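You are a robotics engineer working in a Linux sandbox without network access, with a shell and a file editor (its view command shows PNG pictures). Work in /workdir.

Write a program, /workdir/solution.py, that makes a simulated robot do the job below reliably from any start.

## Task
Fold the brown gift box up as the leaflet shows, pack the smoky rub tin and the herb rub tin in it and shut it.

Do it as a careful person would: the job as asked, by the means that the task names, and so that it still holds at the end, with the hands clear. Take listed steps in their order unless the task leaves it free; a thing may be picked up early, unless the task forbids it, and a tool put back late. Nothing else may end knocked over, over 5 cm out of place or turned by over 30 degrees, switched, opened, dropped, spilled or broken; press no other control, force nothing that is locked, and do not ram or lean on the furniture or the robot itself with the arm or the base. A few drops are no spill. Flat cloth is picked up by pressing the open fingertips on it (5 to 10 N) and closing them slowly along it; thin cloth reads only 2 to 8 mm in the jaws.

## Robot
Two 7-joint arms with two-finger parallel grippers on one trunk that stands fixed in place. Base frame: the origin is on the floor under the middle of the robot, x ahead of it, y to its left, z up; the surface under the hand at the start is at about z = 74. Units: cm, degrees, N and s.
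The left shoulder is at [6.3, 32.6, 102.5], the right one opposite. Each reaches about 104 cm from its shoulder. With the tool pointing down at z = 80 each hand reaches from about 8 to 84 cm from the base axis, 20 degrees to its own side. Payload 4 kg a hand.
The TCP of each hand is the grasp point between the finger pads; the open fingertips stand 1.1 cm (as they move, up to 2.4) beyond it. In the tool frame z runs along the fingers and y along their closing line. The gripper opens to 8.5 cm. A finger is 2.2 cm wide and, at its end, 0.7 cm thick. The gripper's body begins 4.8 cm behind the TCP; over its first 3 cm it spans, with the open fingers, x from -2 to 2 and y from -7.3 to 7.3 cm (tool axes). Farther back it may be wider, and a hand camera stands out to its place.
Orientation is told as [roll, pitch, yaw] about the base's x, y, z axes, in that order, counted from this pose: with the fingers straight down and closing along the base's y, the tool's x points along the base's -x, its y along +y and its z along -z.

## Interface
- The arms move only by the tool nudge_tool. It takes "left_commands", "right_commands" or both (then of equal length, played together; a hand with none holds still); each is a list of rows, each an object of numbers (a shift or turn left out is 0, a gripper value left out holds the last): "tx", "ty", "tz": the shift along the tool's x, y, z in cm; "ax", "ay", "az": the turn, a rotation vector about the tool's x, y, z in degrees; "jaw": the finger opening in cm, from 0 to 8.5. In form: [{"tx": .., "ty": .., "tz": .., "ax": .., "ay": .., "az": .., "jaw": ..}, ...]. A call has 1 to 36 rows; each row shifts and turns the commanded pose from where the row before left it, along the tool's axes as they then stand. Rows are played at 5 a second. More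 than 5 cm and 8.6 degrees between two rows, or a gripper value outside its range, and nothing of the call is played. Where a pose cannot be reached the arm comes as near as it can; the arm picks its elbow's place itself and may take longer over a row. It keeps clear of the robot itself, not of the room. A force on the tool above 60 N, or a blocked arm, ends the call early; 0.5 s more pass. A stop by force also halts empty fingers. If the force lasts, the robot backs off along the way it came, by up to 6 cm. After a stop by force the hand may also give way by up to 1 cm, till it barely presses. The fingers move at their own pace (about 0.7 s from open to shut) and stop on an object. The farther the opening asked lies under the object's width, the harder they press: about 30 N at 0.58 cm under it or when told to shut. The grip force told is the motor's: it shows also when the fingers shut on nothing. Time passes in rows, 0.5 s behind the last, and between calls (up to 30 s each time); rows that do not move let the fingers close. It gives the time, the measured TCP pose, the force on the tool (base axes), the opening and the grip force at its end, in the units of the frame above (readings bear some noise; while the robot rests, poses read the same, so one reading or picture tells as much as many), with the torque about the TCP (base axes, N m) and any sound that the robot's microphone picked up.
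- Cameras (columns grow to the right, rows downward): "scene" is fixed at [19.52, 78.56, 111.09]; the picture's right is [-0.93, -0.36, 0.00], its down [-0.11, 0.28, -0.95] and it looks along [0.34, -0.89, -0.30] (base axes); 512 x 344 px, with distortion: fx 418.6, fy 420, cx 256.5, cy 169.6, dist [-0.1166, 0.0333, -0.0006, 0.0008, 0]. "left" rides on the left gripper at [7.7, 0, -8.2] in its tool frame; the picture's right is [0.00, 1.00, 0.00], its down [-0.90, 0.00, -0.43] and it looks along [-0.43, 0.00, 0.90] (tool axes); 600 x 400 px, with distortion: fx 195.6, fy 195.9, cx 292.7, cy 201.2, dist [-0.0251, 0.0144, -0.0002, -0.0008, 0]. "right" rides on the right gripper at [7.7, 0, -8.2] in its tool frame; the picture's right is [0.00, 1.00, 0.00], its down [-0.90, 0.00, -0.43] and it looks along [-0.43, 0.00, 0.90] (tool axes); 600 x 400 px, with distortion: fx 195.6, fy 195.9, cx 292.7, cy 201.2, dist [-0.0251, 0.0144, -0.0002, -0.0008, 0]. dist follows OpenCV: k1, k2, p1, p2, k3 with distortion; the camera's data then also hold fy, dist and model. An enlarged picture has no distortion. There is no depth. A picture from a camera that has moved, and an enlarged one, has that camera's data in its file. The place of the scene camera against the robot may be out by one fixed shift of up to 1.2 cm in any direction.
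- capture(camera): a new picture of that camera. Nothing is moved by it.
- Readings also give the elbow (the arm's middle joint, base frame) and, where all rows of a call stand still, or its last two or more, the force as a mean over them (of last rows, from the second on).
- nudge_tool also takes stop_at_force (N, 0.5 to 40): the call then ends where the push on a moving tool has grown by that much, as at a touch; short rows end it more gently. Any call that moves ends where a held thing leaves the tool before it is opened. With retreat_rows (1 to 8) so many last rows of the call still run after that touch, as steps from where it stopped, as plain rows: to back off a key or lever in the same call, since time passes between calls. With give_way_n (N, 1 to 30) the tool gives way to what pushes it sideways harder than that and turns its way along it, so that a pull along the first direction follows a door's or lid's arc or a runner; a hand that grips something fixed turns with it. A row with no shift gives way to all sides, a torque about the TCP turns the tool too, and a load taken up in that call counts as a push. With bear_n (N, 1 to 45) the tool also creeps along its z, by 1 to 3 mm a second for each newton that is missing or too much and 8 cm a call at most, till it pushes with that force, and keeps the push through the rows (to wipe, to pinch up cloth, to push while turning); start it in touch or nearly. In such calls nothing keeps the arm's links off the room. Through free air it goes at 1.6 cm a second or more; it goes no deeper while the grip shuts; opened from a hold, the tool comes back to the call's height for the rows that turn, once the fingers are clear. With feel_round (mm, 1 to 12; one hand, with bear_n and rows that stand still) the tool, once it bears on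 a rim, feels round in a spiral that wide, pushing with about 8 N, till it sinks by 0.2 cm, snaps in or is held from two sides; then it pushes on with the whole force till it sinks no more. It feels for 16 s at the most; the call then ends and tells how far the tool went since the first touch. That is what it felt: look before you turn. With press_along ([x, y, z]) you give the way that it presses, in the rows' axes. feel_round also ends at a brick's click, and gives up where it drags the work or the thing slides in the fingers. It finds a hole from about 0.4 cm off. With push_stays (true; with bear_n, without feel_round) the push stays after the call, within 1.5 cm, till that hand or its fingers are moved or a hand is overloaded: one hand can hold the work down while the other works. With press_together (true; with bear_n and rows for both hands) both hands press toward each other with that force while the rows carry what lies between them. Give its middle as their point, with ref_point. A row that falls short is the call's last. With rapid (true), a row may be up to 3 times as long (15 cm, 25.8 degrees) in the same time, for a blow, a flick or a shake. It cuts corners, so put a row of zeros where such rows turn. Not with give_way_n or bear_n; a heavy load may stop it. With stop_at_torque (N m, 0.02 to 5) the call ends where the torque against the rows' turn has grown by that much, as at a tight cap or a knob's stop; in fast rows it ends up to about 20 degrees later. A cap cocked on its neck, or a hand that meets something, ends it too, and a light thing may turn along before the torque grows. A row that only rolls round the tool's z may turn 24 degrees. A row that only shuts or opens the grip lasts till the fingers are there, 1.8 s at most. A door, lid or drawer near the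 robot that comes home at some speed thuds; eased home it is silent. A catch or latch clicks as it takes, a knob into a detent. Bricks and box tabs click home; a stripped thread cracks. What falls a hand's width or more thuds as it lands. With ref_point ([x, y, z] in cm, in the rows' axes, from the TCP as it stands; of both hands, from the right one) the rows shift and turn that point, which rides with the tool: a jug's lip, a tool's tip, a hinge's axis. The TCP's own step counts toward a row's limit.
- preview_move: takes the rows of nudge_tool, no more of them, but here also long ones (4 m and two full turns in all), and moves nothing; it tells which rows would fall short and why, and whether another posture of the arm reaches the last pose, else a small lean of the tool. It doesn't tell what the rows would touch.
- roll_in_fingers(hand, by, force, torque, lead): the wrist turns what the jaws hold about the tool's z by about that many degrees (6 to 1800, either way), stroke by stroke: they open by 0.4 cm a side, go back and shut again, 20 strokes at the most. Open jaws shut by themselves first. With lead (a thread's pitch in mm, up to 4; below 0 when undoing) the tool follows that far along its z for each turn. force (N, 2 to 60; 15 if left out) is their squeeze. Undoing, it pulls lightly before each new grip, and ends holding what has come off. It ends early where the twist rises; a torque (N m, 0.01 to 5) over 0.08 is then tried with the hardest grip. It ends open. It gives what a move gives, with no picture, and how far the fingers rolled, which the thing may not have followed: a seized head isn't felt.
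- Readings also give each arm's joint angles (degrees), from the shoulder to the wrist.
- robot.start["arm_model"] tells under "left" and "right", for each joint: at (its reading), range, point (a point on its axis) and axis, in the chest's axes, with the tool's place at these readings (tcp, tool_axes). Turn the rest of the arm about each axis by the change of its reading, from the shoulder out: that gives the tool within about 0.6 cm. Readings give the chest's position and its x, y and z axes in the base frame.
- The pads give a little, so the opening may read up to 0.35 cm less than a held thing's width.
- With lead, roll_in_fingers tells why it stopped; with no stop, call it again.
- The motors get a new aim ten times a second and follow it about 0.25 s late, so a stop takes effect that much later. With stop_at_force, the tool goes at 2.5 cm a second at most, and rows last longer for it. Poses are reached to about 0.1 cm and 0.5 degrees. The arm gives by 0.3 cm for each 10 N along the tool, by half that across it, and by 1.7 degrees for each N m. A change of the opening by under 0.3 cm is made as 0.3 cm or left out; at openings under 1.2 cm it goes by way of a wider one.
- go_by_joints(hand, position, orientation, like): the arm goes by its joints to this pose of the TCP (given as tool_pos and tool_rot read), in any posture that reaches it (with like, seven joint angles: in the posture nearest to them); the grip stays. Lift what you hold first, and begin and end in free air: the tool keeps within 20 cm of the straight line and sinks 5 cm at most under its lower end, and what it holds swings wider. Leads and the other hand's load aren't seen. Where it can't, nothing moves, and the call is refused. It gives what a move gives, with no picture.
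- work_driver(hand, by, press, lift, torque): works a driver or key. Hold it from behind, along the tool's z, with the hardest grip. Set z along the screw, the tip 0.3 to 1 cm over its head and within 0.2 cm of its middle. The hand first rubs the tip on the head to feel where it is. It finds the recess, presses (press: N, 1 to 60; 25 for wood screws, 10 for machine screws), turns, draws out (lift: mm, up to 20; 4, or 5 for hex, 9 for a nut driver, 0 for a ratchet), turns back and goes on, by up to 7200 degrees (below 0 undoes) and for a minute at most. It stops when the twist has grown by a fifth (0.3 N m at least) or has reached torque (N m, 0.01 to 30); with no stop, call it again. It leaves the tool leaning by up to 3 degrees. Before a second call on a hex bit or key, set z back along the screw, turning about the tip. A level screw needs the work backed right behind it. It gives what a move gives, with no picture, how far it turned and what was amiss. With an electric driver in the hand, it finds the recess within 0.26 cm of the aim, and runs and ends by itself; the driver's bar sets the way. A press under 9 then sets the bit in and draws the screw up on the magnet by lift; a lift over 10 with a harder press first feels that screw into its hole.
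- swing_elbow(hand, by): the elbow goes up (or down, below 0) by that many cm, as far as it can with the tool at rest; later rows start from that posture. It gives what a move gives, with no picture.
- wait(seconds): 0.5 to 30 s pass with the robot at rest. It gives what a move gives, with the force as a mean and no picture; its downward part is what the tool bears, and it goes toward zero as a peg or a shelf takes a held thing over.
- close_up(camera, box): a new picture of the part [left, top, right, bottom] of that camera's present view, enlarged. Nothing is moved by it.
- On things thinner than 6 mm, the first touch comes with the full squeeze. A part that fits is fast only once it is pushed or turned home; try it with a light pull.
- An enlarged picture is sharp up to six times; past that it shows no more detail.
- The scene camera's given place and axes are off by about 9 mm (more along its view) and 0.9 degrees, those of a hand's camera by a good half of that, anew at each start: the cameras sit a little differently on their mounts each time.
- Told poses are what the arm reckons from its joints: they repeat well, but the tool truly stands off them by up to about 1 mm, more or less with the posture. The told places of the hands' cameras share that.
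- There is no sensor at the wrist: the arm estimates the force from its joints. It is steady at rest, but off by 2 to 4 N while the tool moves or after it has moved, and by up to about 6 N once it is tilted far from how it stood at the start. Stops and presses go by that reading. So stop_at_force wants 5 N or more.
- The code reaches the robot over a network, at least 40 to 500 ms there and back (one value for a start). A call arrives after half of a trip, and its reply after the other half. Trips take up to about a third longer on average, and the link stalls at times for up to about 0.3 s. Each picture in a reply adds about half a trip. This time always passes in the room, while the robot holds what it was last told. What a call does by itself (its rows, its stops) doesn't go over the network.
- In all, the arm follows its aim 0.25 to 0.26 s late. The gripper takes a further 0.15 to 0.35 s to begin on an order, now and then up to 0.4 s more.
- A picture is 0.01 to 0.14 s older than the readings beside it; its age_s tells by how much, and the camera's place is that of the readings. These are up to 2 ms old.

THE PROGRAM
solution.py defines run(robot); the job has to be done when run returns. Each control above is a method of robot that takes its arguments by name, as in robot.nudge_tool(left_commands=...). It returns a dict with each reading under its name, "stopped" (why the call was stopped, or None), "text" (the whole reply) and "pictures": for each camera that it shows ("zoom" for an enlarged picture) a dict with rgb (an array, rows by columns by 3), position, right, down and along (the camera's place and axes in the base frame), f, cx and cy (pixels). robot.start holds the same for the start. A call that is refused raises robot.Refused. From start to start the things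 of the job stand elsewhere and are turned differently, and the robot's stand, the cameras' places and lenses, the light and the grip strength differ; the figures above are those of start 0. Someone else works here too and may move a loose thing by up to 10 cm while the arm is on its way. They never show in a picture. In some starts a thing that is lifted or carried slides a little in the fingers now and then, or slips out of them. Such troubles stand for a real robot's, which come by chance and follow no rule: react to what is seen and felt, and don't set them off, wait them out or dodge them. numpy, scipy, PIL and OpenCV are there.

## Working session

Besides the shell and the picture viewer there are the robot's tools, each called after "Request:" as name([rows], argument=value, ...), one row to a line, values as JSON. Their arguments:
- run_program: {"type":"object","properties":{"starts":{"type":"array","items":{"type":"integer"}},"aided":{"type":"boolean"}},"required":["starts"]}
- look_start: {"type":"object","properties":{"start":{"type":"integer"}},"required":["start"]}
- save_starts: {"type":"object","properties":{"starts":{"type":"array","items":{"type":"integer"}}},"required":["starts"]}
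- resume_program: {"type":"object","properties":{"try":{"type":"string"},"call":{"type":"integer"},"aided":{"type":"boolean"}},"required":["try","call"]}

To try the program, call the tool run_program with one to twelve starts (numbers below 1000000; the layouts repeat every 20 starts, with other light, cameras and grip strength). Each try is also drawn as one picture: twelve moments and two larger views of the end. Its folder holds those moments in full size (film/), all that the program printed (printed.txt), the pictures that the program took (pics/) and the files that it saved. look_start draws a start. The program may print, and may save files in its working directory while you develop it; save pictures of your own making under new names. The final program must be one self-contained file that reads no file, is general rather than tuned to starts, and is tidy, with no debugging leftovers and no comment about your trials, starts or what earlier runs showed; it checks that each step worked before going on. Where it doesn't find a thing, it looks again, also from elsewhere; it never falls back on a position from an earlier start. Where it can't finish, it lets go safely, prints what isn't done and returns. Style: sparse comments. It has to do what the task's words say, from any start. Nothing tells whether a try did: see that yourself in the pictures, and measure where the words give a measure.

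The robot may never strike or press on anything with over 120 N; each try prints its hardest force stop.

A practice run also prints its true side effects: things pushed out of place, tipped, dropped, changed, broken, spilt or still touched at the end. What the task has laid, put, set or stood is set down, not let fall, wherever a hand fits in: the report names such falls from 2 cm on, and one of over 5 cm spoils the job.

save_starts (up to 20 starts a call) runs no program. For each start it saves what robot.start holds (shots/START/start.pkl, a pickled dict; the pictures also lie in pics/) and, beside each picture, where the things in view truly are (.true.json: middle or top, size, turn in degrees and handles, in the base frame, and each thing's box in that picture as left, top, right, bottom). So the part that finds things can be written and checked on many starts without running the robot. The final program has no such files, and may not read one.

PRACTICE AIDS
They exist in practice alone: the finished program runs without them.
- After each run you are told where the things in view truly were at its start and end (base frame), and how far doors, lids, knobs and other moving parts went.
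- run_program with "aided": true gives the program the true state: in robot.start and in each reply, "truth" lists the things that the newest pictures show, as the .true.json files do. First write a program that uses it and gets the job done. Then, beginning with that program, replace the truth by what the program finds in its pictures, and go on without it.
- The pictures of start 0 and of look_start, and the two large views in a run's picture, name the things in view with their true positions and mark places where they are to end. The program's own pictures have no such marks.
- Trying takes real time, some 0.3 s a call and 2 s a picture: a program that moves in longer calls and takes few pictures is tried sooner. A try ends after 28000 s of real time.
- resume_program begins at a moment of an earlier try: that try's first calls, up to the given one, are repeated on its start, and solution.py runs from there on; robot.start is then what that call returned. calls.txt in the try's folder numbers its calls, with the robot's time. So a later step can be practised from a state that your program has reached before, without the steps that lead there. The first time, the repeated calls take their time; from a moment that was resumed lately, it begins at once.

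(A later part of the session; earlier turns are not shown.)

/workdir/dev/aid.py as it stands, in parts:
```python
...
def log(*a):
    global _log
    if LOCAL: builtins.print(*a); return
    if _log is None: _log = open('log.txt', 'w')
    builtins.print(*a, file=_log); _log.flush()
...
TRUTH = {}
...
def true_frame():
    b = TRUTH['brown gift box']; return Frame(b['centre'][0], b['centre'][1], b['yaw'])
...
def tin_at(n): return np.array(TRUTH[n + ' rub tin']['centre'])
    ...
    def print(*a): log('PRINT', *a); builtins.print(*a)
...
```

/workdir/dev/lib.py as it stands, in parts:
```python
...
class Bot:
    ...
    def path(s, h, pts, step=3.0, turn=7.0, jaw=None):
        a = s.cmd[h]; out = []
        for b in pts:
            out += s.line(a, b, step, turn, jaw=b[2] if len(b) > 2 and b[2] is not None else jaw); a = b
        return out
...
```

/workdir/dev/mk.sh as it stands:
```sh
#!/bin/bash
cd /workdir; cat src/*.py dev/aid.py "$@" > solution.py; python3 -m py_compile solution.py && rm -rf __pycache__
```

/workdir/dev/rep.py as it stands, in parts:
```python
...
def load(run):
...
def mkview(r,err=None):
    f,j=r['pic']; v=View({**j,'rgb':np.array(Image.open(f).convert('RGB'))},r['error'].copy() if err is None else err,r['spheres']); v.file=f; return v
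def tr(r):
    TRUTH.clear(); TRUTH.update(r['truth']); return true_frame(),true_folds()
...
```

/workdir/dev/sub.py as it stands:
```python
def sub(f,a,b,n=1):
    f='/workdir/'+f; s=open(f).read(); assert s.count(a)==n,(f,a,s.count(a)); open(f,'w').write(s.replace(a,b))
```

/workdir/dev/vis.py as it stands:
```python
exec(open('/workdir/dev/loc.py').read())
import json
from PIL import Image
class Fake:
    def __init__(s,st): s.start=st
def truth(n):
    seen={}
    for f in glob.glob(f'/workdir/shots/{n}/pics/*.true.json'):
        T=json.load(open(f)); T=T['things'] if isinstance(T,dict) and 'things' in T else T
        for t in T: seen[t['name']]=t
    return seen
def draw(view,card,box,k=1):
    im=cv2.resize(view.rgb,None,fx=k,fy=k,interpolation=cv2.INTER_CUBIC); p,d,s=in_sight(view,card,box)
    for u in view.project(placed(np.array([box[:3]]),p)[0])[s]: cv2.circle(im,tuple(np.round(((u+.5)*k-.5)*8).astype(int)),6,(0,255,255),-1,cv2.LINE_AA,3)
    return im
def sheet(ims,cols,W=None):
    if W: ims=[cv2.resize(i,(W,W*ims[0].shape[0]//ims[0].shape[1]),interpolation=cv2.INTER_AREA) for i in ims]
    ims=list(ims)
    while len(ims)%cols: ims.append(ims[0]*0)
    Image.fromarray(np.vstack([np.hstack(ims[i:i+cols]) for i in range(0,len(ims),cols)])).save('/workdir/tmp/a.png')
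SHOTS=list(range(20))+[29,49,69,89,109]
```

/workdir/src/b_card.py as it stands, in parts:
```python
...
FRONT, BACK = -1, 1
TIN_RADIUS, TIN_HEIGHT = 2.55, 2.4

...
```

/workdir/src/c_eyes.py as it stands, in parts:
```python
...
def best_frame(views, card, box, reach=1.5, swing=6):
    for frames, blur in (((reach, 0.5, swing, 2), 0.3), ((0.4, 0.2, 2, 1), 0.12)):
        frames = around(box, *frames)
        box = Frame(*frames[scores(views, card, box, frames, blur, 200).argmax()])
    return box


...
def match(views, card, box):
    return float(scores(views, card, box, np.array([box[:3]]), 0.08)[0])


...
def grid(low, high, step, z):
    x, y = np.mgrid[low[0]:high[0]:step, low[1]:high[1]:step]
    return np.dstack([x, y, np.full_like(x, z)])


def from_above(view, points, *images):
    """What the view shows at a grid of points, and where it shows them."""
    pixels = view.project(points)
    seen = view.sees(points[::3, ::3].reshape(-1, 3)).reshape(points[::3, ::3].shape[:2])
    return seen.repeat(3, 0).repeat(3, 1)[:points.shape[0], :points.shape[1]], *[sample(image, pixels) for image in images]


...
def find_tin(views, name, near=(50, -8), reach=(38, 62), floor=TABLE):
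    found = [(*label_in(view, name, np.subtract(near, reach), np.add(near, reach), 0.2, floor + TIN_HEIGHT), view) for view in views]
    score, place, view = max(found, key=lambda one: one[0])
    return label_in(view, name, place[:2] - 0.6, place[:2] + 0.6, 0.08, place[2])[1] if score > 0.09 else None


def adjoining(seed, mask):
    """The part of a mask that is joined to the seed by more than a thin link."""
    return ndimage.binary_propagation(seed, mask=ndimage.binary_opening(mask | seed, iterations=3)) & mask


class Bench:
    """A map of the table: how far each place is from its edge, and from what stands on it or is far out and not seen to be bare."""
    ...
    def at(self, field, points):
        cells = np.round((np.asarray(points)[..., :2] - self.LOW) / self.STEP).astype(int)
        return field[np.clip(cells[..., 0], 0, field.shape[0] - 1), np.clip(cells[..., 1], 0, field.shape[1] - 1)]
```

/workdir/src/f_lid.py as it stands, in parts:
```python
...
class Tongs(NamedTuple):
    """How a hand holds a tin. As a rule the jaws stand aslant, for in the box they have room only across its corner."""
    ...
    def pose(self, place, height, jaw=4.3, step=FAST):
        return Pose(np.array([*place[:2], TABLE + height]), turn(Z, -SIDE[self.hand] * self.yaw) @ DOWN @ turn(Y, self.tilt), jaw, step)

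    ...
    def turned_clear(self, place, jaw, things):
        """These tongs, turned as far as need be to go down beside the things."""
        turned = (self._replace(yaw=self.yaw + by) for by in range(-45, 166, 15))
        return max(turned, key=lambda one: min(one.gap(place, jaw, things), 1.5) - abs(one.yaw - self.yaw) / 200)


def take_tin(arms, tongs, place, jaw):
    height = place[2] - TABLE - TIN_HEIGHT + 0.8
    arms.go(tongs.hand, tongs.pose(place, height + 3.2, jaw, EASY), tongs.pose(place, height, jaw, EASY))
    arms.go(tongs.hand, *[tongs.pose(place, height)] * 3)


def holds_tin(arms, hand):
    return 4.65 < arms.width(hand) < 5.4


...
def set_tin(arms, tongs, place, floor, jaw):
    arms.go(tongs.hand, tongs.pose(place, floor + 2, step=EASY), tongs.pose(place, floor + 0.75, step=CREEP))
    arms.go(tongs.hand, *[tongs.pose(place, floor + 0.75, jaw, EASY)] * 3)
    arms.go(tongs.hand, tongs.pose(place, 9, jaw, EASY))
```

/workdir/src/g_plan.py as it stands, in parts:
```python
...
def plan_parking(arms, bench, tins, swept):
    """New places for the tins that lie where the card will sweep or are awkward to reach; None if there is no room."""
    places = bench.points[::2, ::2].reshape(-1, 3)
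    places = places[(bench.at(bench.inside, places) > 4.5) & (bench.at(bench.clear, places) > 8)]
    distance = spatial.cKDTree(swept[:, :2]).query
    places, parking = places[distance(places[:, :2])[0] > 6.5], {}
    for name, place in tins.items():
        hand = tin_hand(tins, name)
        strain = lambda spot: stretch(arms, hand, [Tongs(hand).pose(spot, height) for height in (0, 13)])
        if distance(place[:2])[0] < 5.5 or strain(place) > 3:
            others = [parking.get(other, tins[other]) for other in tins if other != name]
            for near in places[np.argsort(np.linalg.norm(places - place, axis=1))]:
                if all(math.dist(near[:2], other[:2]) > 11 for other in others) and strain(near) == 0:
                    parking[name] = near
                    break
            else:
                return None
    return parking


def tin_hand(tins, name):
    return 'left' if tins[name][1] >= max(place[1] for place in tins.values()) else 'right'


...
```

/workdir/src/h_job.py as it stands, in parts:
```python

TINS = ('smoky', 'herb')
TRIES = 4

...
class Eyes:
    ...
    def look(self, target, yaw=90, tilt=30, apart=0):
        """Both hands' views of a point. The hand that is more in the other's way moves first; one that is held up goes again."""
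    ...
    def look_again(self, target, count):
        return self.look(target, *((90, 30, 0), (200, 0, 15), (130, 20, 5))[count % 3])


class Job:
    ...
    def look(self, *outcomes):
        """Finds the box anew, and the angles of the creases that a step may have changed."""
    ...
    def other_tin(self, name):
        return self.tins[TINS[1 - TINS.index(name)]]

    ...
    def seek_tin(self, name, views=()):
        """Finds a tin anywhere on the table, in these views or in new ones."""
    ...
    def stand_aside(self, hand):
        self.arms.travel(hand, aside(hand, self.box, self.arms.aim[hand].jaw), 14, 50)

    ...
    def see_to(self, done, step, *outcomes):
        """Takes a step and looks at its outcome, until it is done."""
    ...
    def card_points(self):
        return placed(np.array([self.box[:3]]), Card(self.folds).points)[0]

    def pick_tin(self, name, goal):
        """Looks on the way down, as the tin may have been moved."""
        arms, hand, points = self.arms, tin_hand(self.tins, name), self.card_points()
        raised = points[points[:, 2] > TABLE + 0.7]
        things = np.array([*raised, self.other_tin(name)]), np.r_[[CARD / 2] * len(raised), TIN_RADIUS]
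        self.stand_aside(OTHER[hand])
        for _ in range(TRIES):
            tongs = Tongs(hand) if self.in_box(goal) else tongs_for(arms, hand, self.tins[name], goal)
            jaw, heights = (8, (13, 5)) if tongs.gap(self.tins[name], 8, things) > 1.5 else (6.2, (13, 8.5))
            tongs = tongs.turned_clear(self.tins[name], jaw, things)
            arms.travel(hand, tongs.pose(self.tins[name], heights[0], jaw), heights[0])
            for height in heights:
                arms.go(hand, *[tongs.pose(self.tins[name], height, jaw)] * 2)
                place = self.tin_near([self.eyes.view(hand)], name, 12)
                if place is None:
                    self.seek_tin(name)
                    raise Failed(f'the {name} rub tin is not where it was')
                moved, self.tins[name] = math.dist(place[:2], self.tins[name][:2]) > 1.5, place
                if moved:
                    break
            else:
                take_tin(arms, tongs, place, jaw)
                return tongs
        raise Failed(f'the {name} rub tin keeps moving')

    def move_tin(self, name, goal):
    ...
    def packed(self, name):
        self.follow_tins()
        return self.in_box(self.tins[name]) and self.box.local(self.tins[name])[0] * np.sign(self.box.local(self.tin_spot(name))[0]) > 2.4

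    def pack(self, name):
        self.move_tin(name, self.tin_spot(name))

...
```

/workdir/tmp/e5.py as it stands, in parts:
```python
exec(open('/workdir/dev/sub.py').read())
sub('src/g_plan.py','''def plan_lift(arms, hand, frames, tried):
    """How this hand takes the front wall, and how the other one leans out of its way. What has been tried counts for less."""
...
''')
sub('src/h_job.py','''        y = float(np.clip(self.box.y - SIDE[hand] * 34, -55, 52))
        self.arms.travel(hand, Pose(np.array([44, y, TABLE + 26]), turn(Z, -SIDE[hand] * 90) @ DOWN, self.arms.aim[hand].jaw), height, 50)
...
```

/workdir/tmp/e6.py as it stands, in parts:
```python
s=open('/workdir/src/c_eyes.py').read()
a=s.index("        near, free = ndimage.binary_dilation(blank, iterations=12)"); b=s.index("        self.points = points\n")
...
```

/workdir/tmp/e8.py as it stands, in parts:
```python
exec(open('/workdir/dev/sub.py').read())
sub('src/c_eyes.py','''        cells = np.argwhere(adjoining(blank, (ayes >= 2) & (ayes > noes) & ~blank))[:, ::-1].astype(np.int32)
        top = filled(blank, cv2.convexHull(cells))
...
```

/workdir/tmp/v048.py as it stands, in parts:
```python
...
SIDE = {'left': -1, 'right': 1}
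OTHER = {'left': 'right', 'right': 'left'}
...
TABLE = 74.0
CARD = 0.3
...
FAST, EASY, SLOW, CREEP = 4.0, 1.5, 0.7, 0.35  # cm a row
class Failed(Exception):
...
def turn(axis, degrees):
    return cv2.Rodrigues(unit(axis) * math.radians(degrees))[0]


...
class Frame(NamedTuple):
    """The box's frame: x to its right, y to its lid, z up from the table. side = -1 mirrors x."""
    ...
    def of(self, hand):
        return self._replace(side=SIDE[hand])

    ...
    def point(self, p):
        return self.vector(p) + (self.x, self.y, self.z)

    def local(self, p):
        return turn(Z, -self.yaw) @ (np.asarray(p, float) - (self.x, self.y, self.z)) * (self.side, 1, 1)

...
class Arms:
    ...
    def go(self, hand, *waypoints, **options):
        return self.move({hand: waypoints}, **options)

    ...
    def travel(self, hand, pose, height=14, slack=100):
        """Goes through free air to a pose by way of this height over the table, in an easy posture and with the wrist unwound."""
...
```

```bash
cd /workdir && export OMP_NUM_THREADS=1 && mkdir -p tmp/src051 && cp src/*.py tmp/src051/ && python3 - <<'EOF'
import sys; sys.path.insert(0,'dev')
from sub import sub
open('src/b_card.py','a').write('''

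class Rims:
    """A tin's edges as they show from above. It lies on a face, or stands on edge with its axis along x."""

    def __init__(self, on_edge):
        if on_edge:
            rims = [(X * side * TIN_HEIGHT / 2 + Z * TIN_RADIUS, X, turn(X, angle) @ Z) for side in (-1, 1) for angle in range(-90, 91, 6)]
        else:
            rims = [(Z * TIN_HEIGHT, Z, turn(Z, angle) @ X) for angle in range(0, 360, 6)]
        centres, axes, spokes = np.array(rims).transpose(1, 0, 2)
        self.points, self.directions = centres + spokes * TIN_RADIUS, np.cross(axes, spokes)

    def edges(self, eye):
        return self.points, self.directions, np.ones(len(self.points), bool)
''')
sub('src/c_eyes.py','''def adjoining(seed, mask):''','''def find_bare_tin(views, bench, other):
    """A tin that shows no label is a spot of grey on wood or card. Returns its frame and whether it stands on edge, or None."""
    spots, points = 0, bench.points + Z * 3.5
    for view in views:
        seen, warmth, redness = from_above(view, points, view.warmth, view.redness)
        grey = np.clip(1.8 - 4 * np.abs(warmth) - 2 * np.abs(redness), 0, 1)
        spots += seen * (ndimage.gaussian_filter(grey, 2) - 2 * ndimage.gaussian_filter(grey, 8)) / len(views)
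    spots *= (bench.inside > 2) & (bench.clear > 2) & (np.linalg.norm(points[..., :2] - other[:2], axis=2) > 3.3)
    for on_edge, least in ((False, 0.6), (True, 0.3)) if spots.max() > 0.2 else ():
        frame = best_frame(views, Rims(on_edge), Frame(*points.reshape(-1, 3)[spots.argmax(), :2], 0), 2.5, 90 * on_edge)
        if match(views, Rims(on_edge), frame) > least:
            return frame, on_edge
    return None


def adjoining(seed, mask):''')
open('src/c_eyes.py','a').write('''
    def places_for_tins(self):
        return self.points[::2, ::2][(self.inside[::2, ::2] > 4.5) & (self.clear[::2, ::2] > 8)]
''')
sub('src/g_plan.py','''    places = bench.points[::2, ::2].reshape(-1, 3)
    places = places[(bench.at(bench.inside, places) > 4.5) & (bench.at(bench.clear, places) > 8)]
    distance = spatial.cKDTree(swept[:, :2]).query
''','''    places, distance = bench.places_for_tins(), spatial.cKDTree(swept[:, :2]).query
''')
open('src/f_lid.py','a').write('''

def tip_tin(arms, hand, place, on_edge):
    """A quarter turn of a tin, from a face on to its edge or from there on to a face."""
    before, after = (TIN_RADIUS, TIN_HEIGHT / 2) if on_edge else (TIN_HEIGHT / 2, TIN_RADIUS)
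    jaws = lambda tilt, height, jaw=4.3, step=EASY: Tongs(hand, tilt).pose(place, height - 0.15, jaw, step)
    arms.go(hand, jaws(-36, 7, 6.4), jaws(-36, before, 6.4))
    arms.go(hand, *[jaws(-36, before)] * 3)
    if not holds_tin(arms, hand):
        raise Failed('the tin is not in the fingers')
    arms.go(hand, jaws(-36, 3.4), jaws(54, 3.4), jaws(54, after, step=CREEP))
    arms.go(hand, *[jaws(54, after, 6.4)] * 3)
    arms.go(hand, jaws(54, 7, 6.4))
''')
sub('src/h_job.py','''    def pick_tin(self, name, goal):
        """Looks on the way down, as the tin may have been moved."""
        arms, hand, points = self.arms, tin_hand(self.tins, name), self.card_points()
        raised = points[points[:, 2] > TABLE + 0.7]
        things = np.array([*raised, self.other_tin(name)]), np.r_[[CARD / 2] * len(raised), TIN_RADIUS]
        self.stand_aside''','''    def things_about(self, name):
        raised = [point for point in self.card_points() if point[2] > TABLE + 0.7]
        return np.array([*raised, self.other_tin(name)]), np.r_[[CARD / 2] * len(raised), TIN_RADIUS]

    def right_tin(self, name, frame, on_edge):
        """Takes a tin that has tumbled to the side of the box, and tips it over there."""
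        self.tins[name] = place = frame.point(Z * (TIN_HEIGHT + 1.3 * on_edge))
        arms, hand, places = self.arms, tin_hand(self.tins, name), self.bench.places_for_tins()
        spot = places[np.linalg.norm(places - self.box.of(hand).point((23, -1, 0)), axis=1).argmin()]
        if on_edge:
            taking = Tongs(hand, yaw=(20 - SIDE[hand] * frame.yaw) % 180 - 20)
        else:
            taking = Tongs(hand).turned_clear(place, 6.2, self.things_about(name))
        self.stand_aside(OTHER[hand])
        arms.travel(hand, taking.pose(place, 13, 6.2), 13)
        take_tin(arms, taking, place, 6.2)
        arms.go(hand, taking.pose(place, 9, step=EASY), Tongs(hand).pose(spot, 9, step=2.5))
        if not holds_tin(arms, hand):
            raise Failed(f'the {name} rub tin is not in the fingers')
        self.tins[name] = spot
        set_tin(arms, Tongs(hand), spot, 1.3 * on_edge, 6.4)
        for standing in (True,) if on_edge else (False, True):
            tip_tin(arms, hand, spot, standing)

    def regain_tin(self, name):
        """Finds a tin that is lost, and turns its label up if need be."""
        with contextlib.suppress(Failed):
            return self.seek_tin(name)
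        for count in range(3):
            found = find_bare_tin(self.eyes.look_again(self.box.point((0, 0, 0)), count), self.bench, self.other_tin(name))
            if found:
                return self.right_tin(name, *found)
        raise Failed(f'the {name} rub tin is not to be seen')

    def pick_tin(self, name, goal):
        """Looks on the way down, as the tin may have been moved."""
        arms, hand, things = self.arms, tin_hand(self.tins, name), self.things_about(name)
        self.stand_aside''')
sub('src/h_job.py','''                    self.seek_tin(name)
                    raise Failed(f'the {name} rub tin is not where it was')''','''                    self.regain_tin(name)
                    raise Failed(f'the {name} rub tin is not where it was')''')
sub('src/h_job.py','''            self.seek_tin(name)
            raise Failed(f'the {name} rub tin is not in the fingers')''','''            self.regain_tin(name)
            raise Failed(f'the {name} rub tin is not in the fingers')''')
EOF
cat > tmp/t3.py <<'EOF'
exec(open('/workdir/dev/rep.py').read())
cv2.setNumThreads(1)
_g=find_bare_tin
for run in sys.argv[1:]:
  R=load(run); s=[r for k,r in R if k=='state']
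  if not s: continue
  s=s[0]; b=Bench.__new__(Bench); b.points=grid(Bench.LOW,Bench.HIGH,Bench.STEP,TABLE); b.inside,b.clear=(a.astype(float) for a in s['bench'])
  out=[]
  for k,r in R:
    if k!='locate' or not 'smoky rub tin' in r['truth'] or r['out'][1].get('left outer wall',0)<80 or r['out'][1].get('left wing',0)>40: continue
    T,F=tr(r); V=[mkview(v) for v in r['vs']]
    f=find_bare_tin(V,b,tin_at('herb'))
    out.append((round(r['t']),TRUTH['smoky rub tin']['tilt'],f and (np.round(f[0][:3],1).tolist(),f[1],round(math.dist(f[0][:2],tin_at('smoky')[:2]),1))))
  print(run,out)
EOF
python3 tmp/t3.py 052_start198 $(ls runs | grep -E "^04[0-7]" | while read r; do [ -f runs/$r/rec.pk ] && echo $r; done)
```

```text
052_start198 [(646, 0, None), (689, 0, None), (714, 180, ([50.8, 2.7, 1.0], False, 0.1)), (741, 180, ([49.8, 11.0, -2.0], False, 0.3)), (767, 90, ([50.0, -7.0, 90.0], True, 0.1)), (794, 90, ([50.0, -7.0, -89.0], True, 0.1))]
040_start164 [(582, 0, None), (620, 0, None), (648, 0, None), (704, 0, None)]
040_start166 [(572, 0, None), (605, 0, None), (634, 0, None), (690, 0, None)]
040_start168 [(649, 0, None), (692, 0, None), (726, 0, None), (787, 0, None)]
040_start169 [(575, 0, None), (612, 0, None), (642, 0, None), (698, 0, None)]
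040_start170 [(682, 0, None), (724, 0, None), (760, 0, None), (820, 0, None)]
040_start171 [(658, 0, None), (697, 0, None), (733, 0, None), (790, 0, None)]
040_start172 [(642, 0, None), (684, 0, None), (719, 0, None), (777, 0, None)]
040_start173 [(593, 0, None), (627, 0, None), (656, 0, None), (710, 0, None)]
040_start176 [(603, 0, None), (636, 0, None), (664, 0, None), (718, 0, None)]
040_start177 [(650, 0, None), (692, 0, None), (723, 0, None), (782, 0, None)]
040_start179 []
042_start185 []
042_start193 []
042_start198 []
047_start185 [(633, 0, None), (677, 0, None), (710, 0, None), (770, 0, None)]
047_start193 [(632, 0, None), (670, 0, None), (702, 0, None), (760, 0, None)]
047_start198 [(642, 0, None), (677, 0, None), (708, 0, None), (764, 0, None)]
```

```bash
cd /workdir && export OMP_NUM_THREADS=1 && cat > tmp/x_drop2.py <<'EOF'
DROP = []
_tin_way = tin_way
def tin_way(taking, tongs, places, things):
    legs = _tin_way(taking, tongs, places, things)
    if DROP:
        job, x, moving = DROP.pop(); end = legs[-1][-1]; s = np.sign(job.box.local(places[0])[0])
        at = lambda x, jaw=4.3: tongs.pose(job.box.point((s * x, 0.2, 0)), end.tip[2] - TABLE, jaw, 2.5)
        legs[-1] = [at(x), at(x - 2.5, 7), at(min(x - 5, 3), 7)] if moving else [at(x)] * 2 + [at(x, 7)] * 6
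    return legs
def tin_true(name):
    t = TRUTH[name + ' rub tin']; return np.round(true_frame().local(t['centre']), 1), t['tilt']
_bare = find_bare_tin
def find_bare_tin(*a):
    f = _bare(*a); log('  BARE', f and (np.round(true_frame().local(f[0].point((0, 0, 0)))[:2], 1), round(f[0].yaw), f[1]), [tin_true(n) for n in TINS]); return f
_seek = Job.seek_tin
def _seek2(self, name, *a):
    _seek(self, name, *a); log('  SEEK', name, tin_true(name))
Job.seek_tin = _seek2
def main(job):
    job.look(); job.seek_tin('smoky'); job.seek_tin('herb')
    for name, x, moving, out in CASES:
        DROP.append((job, x, moving)); log('CASE', name, x, moving)
        job.see_to(lambda: job.packed(name), lambda: job.pack(name))
        log('  PACKED', [tin_true(n) for n in TINS], job.arms.reading['t'])
        for one in out:
            job.move_tin(one, job.box.point((24 * SIDE[tin_hand(job.tins, one)], -3, 0))); job.look()
CASES = (('smoky', 10, 0, ()), ('herb', 6.5, 0, ('smoky',)), ('smoky', 7, 0, ('herb',)), ('herb', 9, 0, ('herb',)),
         ('herb', 15, 1, ('herb',)), ('herb', 13.5, 1, ('herb',)), ('herb', 12, 1, ('smoky',)), ('smoky', 10.5, 1, ('smoky',)), ('smoky', 9, 1, ('smoky',)), ('smoky', 8, 0, ()))
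EOF
sh dev/mk.sh tmp/state.py tmp/x_drop2.py
```

```text
(no output)
```

Request:
resume_program(try="047_start198", call=260, aided=true)

```text
start 198: the program ran to its end; ended at 778 s after 105 calls; force stops 0; side effects: rub smoky was dropped, not set down; smoky rub tin was let fall 6 cm into its place; picture: runs/053_start198/film.png
truly, at the start (base frame, cm): brown gift box middle [51.1, -3.8, 74.1], turned -89.0 degrees; smoky rub tin middle [37.5, 8.0, 75.2], turned 98.0 degrees; brown gift box inside top [51.5, -3.8, 74.3], turned -89.0 degrees; herb rub tin middle [50.5, -41.3, 75.2], turned -24.0 degrees; brown gift box left wall top middle [50.9, 10.4, 74.1], turned to -0.0 degrees (shut 90.0, open 0.0); brown gift box left inner wall middle [50.8, 13.4, 74.1], turned to -0.0 degrees (shut 90.0, open 0.0); brown gift box left outer wall middle [50.9, 7.3, 74.1], turned to -0.0 degrees (shut 90.0, open 0.0); brown gift box left back ear middle [58.7, 6.6, 74.1], turned to 0.0 degrees (shut 90.0, open 0.0); brown gift box left front ear middle [43.2, 6.3, 74.1], turned to -0.0 degrees (shut 90.0, open 0.0); brown gift box left lid wing middle [66.6, 5.6, 74.1], turned to 0.0 degrees (shut 90.0, open 0.0); brown gift box back wall middle [59.0, -3.7, 74.1], turned to -0.0 degrees (shut 90.0, open 0.0); brown gift box front wall middle [43.2, -3.9, 74.1], turned to 0.0 degrees (shut 90.0, open 0.0); brown gift box lid middle [66.7, -3.5, 74.1], turned to -0.0 degrees (shut 90.0, open 0.0); brown gift box right inner wall middle [51.4, -21.0, 74.1], turned to -0.0 degrees (shut 90.0, open 0.0); brown gift box right wall top middle [51.3, -18.0, 74.1], turned to -0.0 degrees (shut 90.0, open 0.0); brown gift box tuck flap middle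 [74.1, -3.4, 74.1], turned to -0.0 degrees (shut 90.0, open 0.0)
truly, at the end (base frame, cm): brown gift box middle [49.7, -13.2, 74.1], turned -89.0 degrees; smoky rub tin middle [49.3, -3.5, 76.5], turned -176.0 degrees; brown gift box inside top [50.0, -13.1, 74.3], turned -89.0 degrees; herb rub tin middle [61.1, -41.1, 75.2], turned -24.0 degrees; brown gift box left lid wing middle [57.5, -3.8, 83.8], turned to 0.2 degrees (shut 90.0, open 0.0); brown gift box right lid wing middle [58.0, -22.1, 83.8], turned to 0.1 degrees (shut 90.0, open 0.0); brown gift box tuck flap middle [61.9, -12.8, 89.8], turned to 0.6 degrees (shut 90.0, open 0.0); brown gift box left wall top middle [49.4, -5.1, 79.7], turned to 83.2 degrees (shut 90.0, open 0.0); brown gift box right wall top middle [49.9, -21.2, 79.7], turned to 82.5 degrees (shut 90.0, open 0.0); brown gift box lid middle [57.7, -12.9, 83.8], turned to -34.1 degrees (shut 90.0, open 0.0); brown gift box left outer wall middle [49.4, -4.8, 76.9], turned to 89.5 degrees (shut 90.0, open 0.0); brown gift box right outer wall middle [49.9, -21.5, 76.9], turned to 89.5 degrees (shut 90.0, open 0.0); brown gift box left back ear middle [52.4, -5.1, 76.8], turned to 89.4 degrees (shut 90.0, open 0.0); brown gift box left inner wall middle [49.5, -5.5, 77.1], turned to 96.0 degrees (shut 90.0, open 0.0); brown gift box right back ear middle [52.8, -21.1, 76.8], turned to 89.4 degrees (shut 90.0, open 0.0); brown gift box right inner wall middle [49.8, -20.8, 77.1], turned to 96.6 degrees (shut 90.0, open 0.0)
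truly, parts that move: brown gift box left wall top turns from 90 (shut) to 0 (open) degrees: -0 at the start, -0 to 83.2 on the way, 83.2 at the end; brown gift box left inner wall turns from 90 (shut) to 0 (open) degrees: -0 at the start, -0 to 96.1 on the way, 96 at the end; brown gift box left outer wall turns from 90 (shut) to 0 (open) degrees: -0 at the start, -0 to 89.5 on the way, 89.5 at the end; brown gift box left back ear turns from 90 (shut) to 0 (open) degrees: 0 at the start, 0 to 89.4 on the way, 89.4 at the end; brown gift box left front ear turns from 90 (shut) to 0 (open) degrees: -0 at the start, -0 to 89.4 on the way, 89.4 at the end; brown gift box left lid wing turns from 90 (shut) to 0 (open) degrees: 0 at the start, 0 to 0.2 on the way, 0.2 at the end; brown gift box back wall turns from 90 (shut) to 0 (open) degrees: -0 at the start, -0 to 89.3 on the way, 89.3 at the end; brown gift box front wall turns from 90 (shut) to 0 (open) degrees: 0 at the start, 0 to 89.9 on the way, 89.9 at the end
Trying again: the smoky rub tin is not in the fingers
Trying again: the smoky rub tin is not where it was
Trying again: the smoky rub tin is not where it was
Trying again: the smoky rub tin is not where it was
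```

```bash
cd /workdir; cp tmp/v048.py solution.py; grep -E "CASE|BARE|SEEK|PACKED|PRINT|Trace|Error|Fail|STOP|box\(|KEY|F-?[0-9]+,-?[0-9]+,-?[0-9]{2}" runs/053_*/log.txt | sed 's/array//g' | cut -c1-170
```

```text
  SEEK smoky (([-27.2, -14.5,   1.2]), 0)
  SEEK herb (([29. , 11.5,  1.2]), 0)
CASE smoky 10 0
taketin1 673s LWT=83 RWT=82 L=-34 LOW=90 ROW=90 RBE=89 LBE=89 LIW=96 RIW=97 BW=89 FW=90 LFE=89 box(49.6,-12.1,-0.1) -90 t0 L:F-1,0,-1 w7.99 R:F0,0,-1 w3.00 
  SEEK smoky (([-9.7, -0.2,  2.5]), 90)
PRINT Trying again: the smoky rub tin is not in the fingers
  SEEK smoky (([-9.7, -0.2,  2.5]), 90)
PRINT Trying again: the smoky rub tin is not where it was
  SEEK smoky (([-9.7, -0.2,  2.5]), 90)
PRINT Trying again: the smoky rub tin is not where it was
  SEEK smoky (([-9.7, -0.2,  2.5]), 90)
PRINT Trying again: the smoky rub tin is not where it was
Traceback (most recent call last):
<run_path>.Failed: it did not work in several tries
```

```bash
cd /workdir && export OMP_NUM_THREADS=1 && python3 - <<'EOF'
import sys; sys.path.insert(0,'dev')
from sub import sub
sub('src/h_job.py','''        """Finds a tin that is lost, and turns its label up if need be."""
        with contextlib.suppress(Failed):
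            return self.seek_tin(name)
        for count in range(3):
            found = find_bare_tin(self.eyes.look_again(self.box.point((0, 0, 0)), count), self.bench, self.other_tin(name))
            if found:
                return self.right_tin(name, *found)
''','''        """Finds a tin that is lost, and turns its label up if it has tumbled."""
        for count in range(TRIES):
            views = self.eyes.look_again(self.box.point((0, 0, 0)), count // 2)
            bare = find_bare_tin(views, self.bench, self.other_tin(name))
            if bare:
                self.right_tin(name, *bare)
                continue
            with contextlib.suppress(Failed):
                return self.seek_tin(name, views)
''')
EOF
cat > tmp/t3.py <<'EOF'
exec(open('/workdir/dev/rep.py').read())
cv2.setNumThreads(1)
import inspect
src=open('/workdir/src/c_eyes.py').read(); src=src[src.index('def find_bare_tin'):src.index('def adjoining')].replace("    for on_edge, least","    global SM; SM=round(float(spots.max()),2)\n    for on_edge, least"); exec(src)
for run in sys.argv[1:]:
  R=load(run); s=[r for k,r in R if k=='state']
  if not s: continue
  s=s[0]; b=Bench.__new__(Bench); b.points=grid(Bench.LOW,Bench.HIGH,Bench.STEP,TABLE); b.inside,b.clear=(a.astype(float) for a in s['bench'])
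  out=[]
  for k,r in R:
    if k!='locate' or not 'smoky rub tin' in r['truth'] or not 'herb rub tin' in r['truth'] or r['out'][1].get('left wing',0)>40 or r['out'][1].get('right wing',0)>40: continue
    T,F=tr(r); V=[mkview(v) for v in r['vs']]
    f=find_bare_tin(V,b,np.zeros(3))
    out.append(SM if not f else (SM,round(r['t']),np.round(f[0][:3],1).tolist(),f[1],[round(math.dist(f[0][:2],tin_at(n)[:2]),1) for n in TINS]))
  print(run,*out)
EOF
python3 tmp/t3.py 053_start198 $(ls runs | grep -E "^04[07]" | while read r; do [ -f runs/$r/rec.pk ] && echo $r; done)
```

```text
053_start198 0.11 (0.33, 697, [49.2, -3.3, -89.0], True, [0.2, 39.6]) (0.32, 725, [49.2, -3.3, -88.0], True, [0.2, 39.6]) (0.32, 751, [49.2, -3.3, -88.0], True, [0.2, 39.6]) (0.32, 778, [49.2, -3.3, -88.0], True, [0.2, 39.6])
040_start164 0.13 0.1 0.1 0.12 0.1 0.1 0.12 0.12 0.13 (0.21, 648, [48.2, -5.2, -2.0], False, [5.3, 0.1])
040_start166 0.1 0.1 0.09 0.15 0.08 0.14 0.06 0.09 0.13 0.14 0.19
040_start168 0.12 0.15 (0.3, 158, [33.0, -18.8, -2.0], False, [56.3, 0.1]) (0.29, 249, [33.0, -18.8, 0.0], False, [56.3, 0.1]) (0.33, 285, [33.2, -18.8, 2.0], False, [56.2, 0.3]) (0.33, 377, [33.2, -18.8, 2.0], False, [56.2, 0.3]) (0.34, 484, [33.2, -18.8, 2.0], False, [56.2, 0.3]) (0.33, 563, [33.2, -18.8, -1.0], False, [56.2, 0.3]) (0.33, 649, [33.2, -18.8, -1.0], False, [56.2, 0.3]) (0.33, 692, [33.2, -18.8, 1.0], False, [24.7, 0.3]) (0.23, 726, [48.0, -4.8, -1.0], False, [5.8, 0.1])
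040_start169 0.08 0.03 0.1 0.12 0.12 0.02 0.13 0.12 0.12 0.17
040_start170 0.15 0.15 0.07 0.11 0.12 0.12 0.08 0.12 0.12 0.12 (0.21, 760, [48.5, -4.7, -2.0], False, [5.4, 0.1])
040_start171 0.1 0.07 0.07 0.12 0.12 0.12 0.08 0.12 0.12 0.12 0.16
040_start172 0.12 0.02 0.1 0.08 0.06 0.05 0.04 0.04 0.09 0.07 (0.22, 719, [48.5, -5.5, 2.0], False, [6.1, 0.1])
040_start173 0.09 0.09 0.12 0.11 0.08 0.07 0.04 0.09 0.11 0.11 (0.21, 656, [48.2, -5.2, 2.0], False, [5.6, 0.0])
040_start176 0.12 0.11 0.09 0.14 0.14 0.1 0.09 0.13 0.13 0.13 0.19
040_start177 0.14 0.11 0.09 0.1 0.07 0.07 0.05 0.08 0.09 0.09 (0.24, 723, [48.2, -5.3, 2.0], False, [5.9, 0.0])
040_start179 0.1 0.1
047_start185 0.09 0.09 0.09 0.06 0.08 0.06 0.07 0.07 0.11 (0.21, 710, [48.0, -5.2, -2.0], False, [5.9, 0.2])
047_start193 0.0 0.01 0.0 0.1 0.06 0.07 0.02 0.02 0.02 0.09 (0.28, 702, [46.5, -2.7, -1.0], False, [5.8, 0.2])
047_start198 0.1 0.09 0.08 0.09 0.06 0.11 0.05 0.1 0.11 0.1 (0.22, 708, [50.0, -15.0, 2.0], False, [5.8, 0.1])
```

```bash
cd /workdir && export OMP_NUM_THREADS=1 && python3 - <<'EOF'
import sys; sys.path.insert(0,'dev')
from sub import sub
sub('src/c_eyes.py','''    for on_edge, least in ((False, 0.6), (True, 0.3)) if spots.max() > 0.2 else ():
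        frame = best_frame(views, Rims(on_edge), Frame(*points.reshape(-1, 3)[spots.argmax(), :2], 0), 2.5, 90 * on_edge)
        if match(views, Rims(on_edge), frame) > least:
            return frame, on_edge
    return None
''','''    rough, fits = Frame(*points.reshape(-1, 3)[spots.argmax(), :2], 0), []
    for on_edge in (False, True):
        frame = best_frame(views, Rims(on_edge), rough, 2.5, 90 * on_edge)
        fits.append((match(views, Rims(on_edge), frame) + 0.1 * on_edge, frame, on_edge))
    quality, frame, on_edge = max(fits)
    labelled = not on_edge and any(find_tin(views, name, frame[:2], (1, 1)) is not None for name in TINS)
    return (frame, on_edge) if spots.max() > 0.2 and quality > 0.4 and not labelled else None
''')
sub('src/h_job.py','''TINS = ('smoky', 'herb')
TRIES = 4''','''TRIES = 4''')
sub('src/b_card.py','''TIN_RADIUS, TIN_HEIGHT = 2.55, 2.4''','''TINS, TIN_RADIUS, TIN_HEIGHT = ('smoky', 'herb'), 2.55, 2.4''')
sub('tmp/t3.py','''.replace("    for on_edge, least","    global SM; SM=round(float(spots.max()),2)\\n    for on_edge, least")''','''.replace("    labelled =","    global SM; SM=f'{spots.max():.2f}'+(f'[{fits[0][0]:.2f} {fits[1][0]:.2f}]' if spots.max()>0.2 else '')\\n    labelled =")''')
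EOF
python3 tmp/t3.py 052_start198 053_start198 040_start168 040_start170 040_start172 040_start177 047_start193; sh dev/mk.sh tmp/state.py tmp/x_drop2.py
```

```text
   tin smoky 2 None [35.1 15.1 75.2]
   tin herb 2 None [ 61.1 -41.1  75.2]
   tin smoky 2 None [49.9 -1.1 75.2]
   tin herb 2 None [ 61.1 -41.1  75.2]
   tin smoky 2 None [50.8  2.8 75.2]
   tin herb 2 None [ 61.1 -41.1  75.2]
   tin smoky 2 None [49.8 11.3 75.2]
   tin herb 2 None [ 61.1 -41.1  75.2]
052_start198 0.11 0.11 ('0.57[0.92 0.36]', 714, [50.8, 2.7, 1.0], False, [0.1, 45.0]) ('0.33[0.94 0.52]', 741, [49.8, 11.0, -2.0], False, [0.3, 53.3]) ('0.43[0.33 0.54]', 767, [50.0, -7.0, 90.0], True, [0.1, 35.9]) ('0.42[0.31 0.54]', 794, [50.0, -7.0, -89.0], True, [0.1, 10.3])
   tin smoky 2 None [35.1 15.1 75.2]
   tin herb 2 None [ 61.1 -41.1  75.2]
053_start198 0.11 ('0.33[0.38 0.59]', 697, [49.2, -3.3, -89.0], True, [0.2, 39.6]) ('0.32[0.36 0.62]', 725, [49.2, -3.3, -88.0], True, [0.2, 39.6]) ('0.32[0.34 0.60]', 751, [49.2, -3.3, -88.0], True, [0.2, 39.6]) ('0.32[0.36 0.58]', 778, [49.2, -3.3, -88.0], True, [0.2, 39.6])
   tin smoky 2 None [59.  31.1 75.2]
   tin herb 2 None [ 27.4 -25.   75.2]
   tin smoky 2 None [59.  31.1 75.2]
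   tin smoky 2 None [59.  31.1 75.2]
   tin smoky 2 None [59.  31.1 75.2]
   tin smoky 2 None [59.  31.1 75.2]
   tin smoky 2 None [59.  31.1 75.2]
   tin smoky 2 None [59.  31.1 75.2]
   tin smoky 2 None [59.  31.1 75.2]
   tin smoky 2 None [59.  31.1 75.2]
   tin smoky 2 None [47.9  1.  75.5]
   tin smoky 2 None [47.9  1.  75.5]
   tin herb 2 [-0.1 -0.3] [48.  -4.7 75.5]
040_start168 0.12 0.15 0.30[0.93 0.37] 0.29[0.93 0.37] 0.33[0.94 0.37] 0.33[0.93 0.38] 0.34[0.93 0.38] 0.33[0.93 0.37] 0.33[0.92 0.36] 0.33[0.93 0.36] 0.23[0.93 0.77]
   tin smoky 2 None [48.4  0.7 75.5]
040_start170 0.15 0.15 0.07 0.11 0.12 0.12 0.08 0.12 0.12 0.12 0.21[0.91 0.76]
   tin smoky 2 None [61.8 34.9 75.2]
   tin smoky 2 None [48.1  0.6 75.5]
040_start172 0.12 0.02 0.10 0.08 0.06 0.05 0.04 0.04 0.09 0.07 0.22[0.89 0.47]
   tin smoky 2 None [59.  31.9 75.2]
   tin smoky 2 None [48.2  0.6 75.5]
   tin herb 2 [0.1 0.3] [48.2 -5.3 75.5]
040_start177 0.14 0.11 0.09 0.10 0.07 0.07 0.05 0.08 0.09 0.09 0.24[0.90 0.71]
   tin smoky 2 None [46.5  3.1 75.5]
047_start193 0.00 0.01 0.00 0.10 0.06 0.07 0.02 0.02 0.02 0.09 0.28[0.89 0.52]
```

```bash
cd /workdir && export OMP_NUM_THREADS=1 && python3 - <<'EOF'
import sys; sys.path.insert(0,'dev')
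from sub import sub
s=open('src/c_eyes.py').read()
a=s.index("    rough, fits = Frame("); b=s.index("\n\ndef adjoining")
s=s[:a]+'''    if spots.max() < 0.2:
        return None
    rough = Frame(*points.reshape(-1, 3)[spots.argmax(), :2], 0)
    flat, standing = best_frame(views, Rims(False), rough, 2.5, 0), best_frame(views, Rims(True), rough, 2.5, 90)
    if match(views, Rims(False), flat) > 0.6:
        return (flat, False) if all(find_tin(views, name, flat[:2], (1, 1)) is None for name in TINS) else None
    return (standing, True) if match(views, Rims(True), standing) > 0.3 else None
'''+s[b:]
open('src/c_eyes.py','w').write(s)
EOF
sh dev/mk.sh tmp/state.py tmp/x_drop2.py
```

```text
(no output)
```

Request:
resume_program(try="047_start198", call=260, aided=true)

```text
start 198: the program ran to its end; ended at 919 s after 166 calls; force stops 0; side effects: rub herb was dropped, not set down; herb rub tin was let fall 9 cm into its place; picture: runs/054_start198/film.png
truly, at the start (base frame, cm): brown gift box middle [51.1, -3.8, 74.1], turned -89.0 degrees; smoky rub tin middle [37.5, 8.0, 75.2], turned 98.0 degrees; brown gift box inside top [51.5, -3.8, 74.3], turned -89.0 degrees; herb rub tin middle [50.5, -41.3, 75.2], turned -24.0 degrees; brown gift box left wall top middle [50.9, 10.4, 74.1], turned to -0.0 degrees (shut 90.0, open 0.0); brown gift box left inner wall middle [50.8, 13.4, 74.1], turned to -0.0 degrees (shut 90.0, open 0.0); brown gift box left outer wall middle [50.9, 7.3, 74.1], turned to -0.0 degrees (shut 90.0, open 0.0); brown gift box left back ear middle [58.7, 6.6, 74.1], turned to 0.0 degrees (shut 90.0, open 0.0); brown gift box left front ear middle [43.2, 6.3, 74.1], turned to -0.0 degrees (shut 90.0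, open 0.0); brown gift box left lid wing middle [66.6, 5.6, 74.1], turned to 0.0 degrees (shut 90.0, open 0.0); brown gift box back wall middle [59.0, -3.7, 74.1], turned to -0.0 degrees (shut 90.0, open 0.0); brown gift box front wall middle [43.2, -3.9, 74.1], turned to 0.0 degrees (shut 90.0, open 0.0); brown gift box lid middle [66.7, -3.5, 74.1], turned to -0.0 degrees (shut 90.0, open 0.0); brown gift box right inner wall middle [51.4, -21.0, 74.1], turned to -0.0 degrees (shut 90.0, open 0.0); brown gift box right wall top middle [51.3, -18.0, 74.1], turned to -0.0 degrees (shut 90.0, open 0.0); brown gift box tuck flap middle [74.1, -3.4, 74.1], turned to -0.0 degrees (shut 90.0, open 0.0)
truly, at the end (base frame, cm): brown gift box middle [50.1, -12.5, 74.1], turned -91.0 degrees; smoky rub tin middle [50.4, -9.3, 75.5], turned 58.0 degrees; brown gift box inside top [50.5, -12.5, 74.3], turned -91.0 degrees; herb rub tin middle [48.0, -36.8, 75.2], turned 111.0 degrees; brown gift box right wall top middle [50.0, -20.5, 79.7], turned to 82.5 degrees (shut 90.0, open 0.0); brown gift box front wall middle [45.0, -12.4, 76.9], turned to 89.9 degrees (shut 90.0, open 0.0); brown gift box right inner wall middle [50.0, -20.2, 77.1], turned to 96.6 degrees (shut 90.0, open 0.0); brown gift box right outer wall middle [50.0, -20.9, 76.9], turned to 89.5 degrees (shut 90.0, open 0.0); brown gift box right lid wing middle [58.4, -21.9, 83.5], turned to 0.1 degrees (shut 90.0, open 0.0); brown gift box lid middle [58.5, -12.7, 83.5], turned to -38.5 degrees (shut 90.0, open 0.0); brown gift box right back ear middle [52.9, -20.6, 76.8], turned to 89.4 degrees (shut 90.0, open 0.0); brown gift box left wall top middle [50.2, -4.5, 79.7], turned to 83.1 degrees (shut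 90.0, open 0.0); brown gift box tuck flap middle [63.2, -12.7, 89.2], turned to 0.6 degrees (shut 90.0, open 0.0); brown gift box left inner wall middle [50.2, -4.9, 77.1], turned to 96.1 degrees (shut 90.0, open 0.0); brown gift box back wall middle [55.3, -12.6, 76.9], turned to 88.9 degrees (shut 90.0, open 0.0); brown gift box left outer wall middle [50.3, -4.2, 76.9], turned to 89.5 degrees (shut 90.0, open 0.0)
truly, parts that move: brown gift box left wall top turns from 90 (shut) to 0 (open) degrees: -0 at the start, -0 to 83.2 on the way, 83.1 at the end; brown gift box left inner wall turns from 90 (shut) to 0 (open) degrees: -0 at the start, -0 to 96.1 on the way, 96.1 at the end; brown gift box left outer wall turns from 90 (shut) to 0 (open) degrees: -0 at the start, -0 to 89.5 on the way, 89.5 at the end; brown gift box left back ear turns from 90 (shut) to 0 (open) degrees: 0 at the start, 0 to 89.4 on the way, 89.4 at the end; brown gift box left front ear turns from 90 (shut) to 0 (open) degrees: -0 at the start, -0 to 89.4 on the way, 89.4 at the end; brown gift box left lid wing turns from 90 (shut) to 0 (open) degrees: 0 at the start, -0.3 to 0.2 on the way, -0.3 at the end; brown gift box back wall turns from 90 (shut) to 0 (open) degrees: -0 at the start, -0 to 89.3 on the way, 88.9 at the end; brown gift box front wall turns from 90 (shut) to 0 (open) degrees: 0 at the start, 0 to 89.9 on the way, 89.9 at the end
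Trying again: the smoky rub tin is not in the fingers
Trying again: the herb rub tin is not in the fingers
```

```bash
cd /workdir; cp tmp/v048.py solution.py; grep -E "CASE|BARE|SEEK|PACKED|PRINT|Trace|Error|Fail|STOP|box\(|KEY|F-?[0-9]+,-?[0-9]+,-?[0-9]{2}" runs/054_*/log.txt | sed 's/array//g' | cut -c1-150
```

```text
  SEEK smoky (([-27.2, -14.5,   1.2]), 0)
  SEEK herb (([29. , 11.5,  1.2]), 0)
CASE smoky 10 0
taketin1 673s LWT=83 RWT=82 L=-34 LOW=90 ROW=90 RBE=89 LBE=89 LIW=96 RIW=97 BW=89 FW=90 LFE=89 box(49.6,-12.1,-0.1) -90 t0 L:F0,0,-1 w7.99 R:F0,-1,0 w
  BARE (([-9.7, -0.1]), 92, True) [(([-9.7,  0.1,  2.5]), 90), (([28.7, 11.5,  1.2]), 0)]
taketin3 695s RFE=89 box(49.6,-12.5,0.1) -89 t1 L:w6.24 
  BARE (([-23.2,  -0.5]), 2, False) [(([-23.4,  -0.3,   1.2]), 180), (([28.8, 10.9,  1.2]), 0)]
  BARE None [(([-23.3,  -0.5,   1.2]), 0), (([28.8, 10.9,  1.2]), 0)]
  SEEK smoky (([-23.3,  -0.5,   1.2]), 0)
PRINT Trying again: the smoky rub tin is not in the fingers
  PACKED [(([-2.8,  0.2,  1.5]), 0), (([28.5, 11.3,  1.2]), 0)] 835.2
CASE herb 6.5 0
  BARE (([1.9, 0.4]), -1, False) [(([-3.2,  0.2,  1.5]), 0), (([1.9, 0.4, 2.6]), 151)]
taketin3 870s box(49.9,-12.6,0.0) -90 t1 R:F-4,-1,12 w6.29 
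PRINT Trying again: the herb rub tin is not in the fingers
Traceback (most recent call last):
<run_path>.Failed: the herb rub tin is not to be seen
```

```bash
cd /workdir && sed -n '/CASE herb/,$p' runs/054_*/log.txt | sed 's/array//g' | cut -c1-170 | head -40; sed -n '/CASE smoky/,/CASE herb/p' runs/054_*/log.txt | grep -E "tiptin|righ|settin|taket" | cut -c1-110
```

```text
CASE herb 6.5 0
   tin herb 2 None [ 61.1 -41.1  75.2]
taketin1 845s  R:w7.99 
taketin2 847s  R:w5.09 
   tin smoky 2 None [50.  -9.4 75.5]
   tin herb 2 None [ 50.2 -14.5  76.6]
  BARE (([1.9, 0.4]), -1, False) [(([-3.2,  0.2,  1.5]), 0), (([1.9, 0.4, 2.6]), 151)]
taketin3 870s box(49.9,-12.6,0.0) -90 t1 R:F-4,-1,12 w6.29 
taketin4 871s  R:F0,0,2 w5.45 
rightin1 875s L=-38 
PRINT Trying again: the herb rub tin is not in the fingers
rele1 876s  R:w7.49 
rele2 878s  
== look q0.62 1cpu 884s err 0.02 0.03 0.1 LWT=68/83 LIW=109/96 LFE=80/89 
   tin herb 2 None [ 48.  -36.8  75.2]
   tin herb 2 None [ 48.  -36.8  75.2]
   tin herb 2 None [ 48.  -36.8  75.2]
   tin herb 2 None [ 48.  -36.8  75.2]
   tin herb 2 None [ 48.  -36.8  75.2]
   tin herb 2 None [ 48.  -36.8  75.2]
   tin herb 2 None [ 48.  -36.8  75.2]
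Traceback (most recent call last):
  File "solution.py", line 1908, in run
    try: main(resumed(robot))
         ~~~~^^^^^^^^^^^^^^^^
  File "solution.py", line 1933, in main
    job.see_to(lambda: job.packed(name), lambda: job.pack(name))
    ~~~~~~~~~~^^^^^^^^^^^^^^^^^^^^^^^^^^^^^^^^^^^^^^^^^^^^^^^^^^
  File "solution.py", line 1393, in see_to
    if done():
       ~~~~^^
  File "solution.py", line 1933, in <lambda>
    job.see_to(lambda: job.packed(name), lambda: job.pack(name))
                       ~~~~~~~~~~^^^^^^
  File "solution.py", line 1630, in packed
    self.follow_tins()
    ~~~~~~~~~~~~~~~~^^
  File "solution.py", line 1486, in follow_tins
    self.seek_tin(name, self.views)
    ~~~~~~~~~~~~~^^^^^^^^^^^^^^^^^^
taketin1 673s LWT=83 RWT=82 L=-34 LOW=90 ROW=90 RBE=89 LBE=89 LIW=96 RIW=97 BW=89 FW=90 LFE=89 box(49.6,-12.1,
taketin2 675s  L:w5.09 
taketin3 695s RFE=89 box(49.6,-12.5,0.1) -89 t1 L:w6.24 
taketin4 696s  L:w4.99 
rightin1 699s  
settin1 701s  
settin2 702s  L:w6.43 
settin3 704s  
tiptin1 706s  
tiptin2 708s  L:w4.99 
tiptin3 712s  
tiptin4 714s  L:w6.43 
tiptin5 715s  
taketin1 729s  
taketin2 730s  L:w4.99 
rightin1 732s  
settin1 735s  
settin2 736s  L:w6.41 
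settin3 738s  
tiptin1 740s  
tiptin2 742s  L:w4.99 
tiptin3 746s  
tiptin4 747s  L:w6.43 
tiptin5 748s  
tiptin6 752s  
tiptin7 753s  L:w4.99 
tiptin8 758s  
tiptin9 759s  L:w6.43 
tiptin10 760s  
   swing right True [-32  16 -17  94   4  72 104] [-38  39 -87  88  39  89 -68] look
   swing right True [-38  36 -83  88  36  87 -66] [-34  31 -28  85 -16  72 104] look
taketin1 817s  L:w8.04 
taketin2 819s  L:w4.99 
settin1 826s  
settin2 827s  L:w5.71 
settin3 829s  
```

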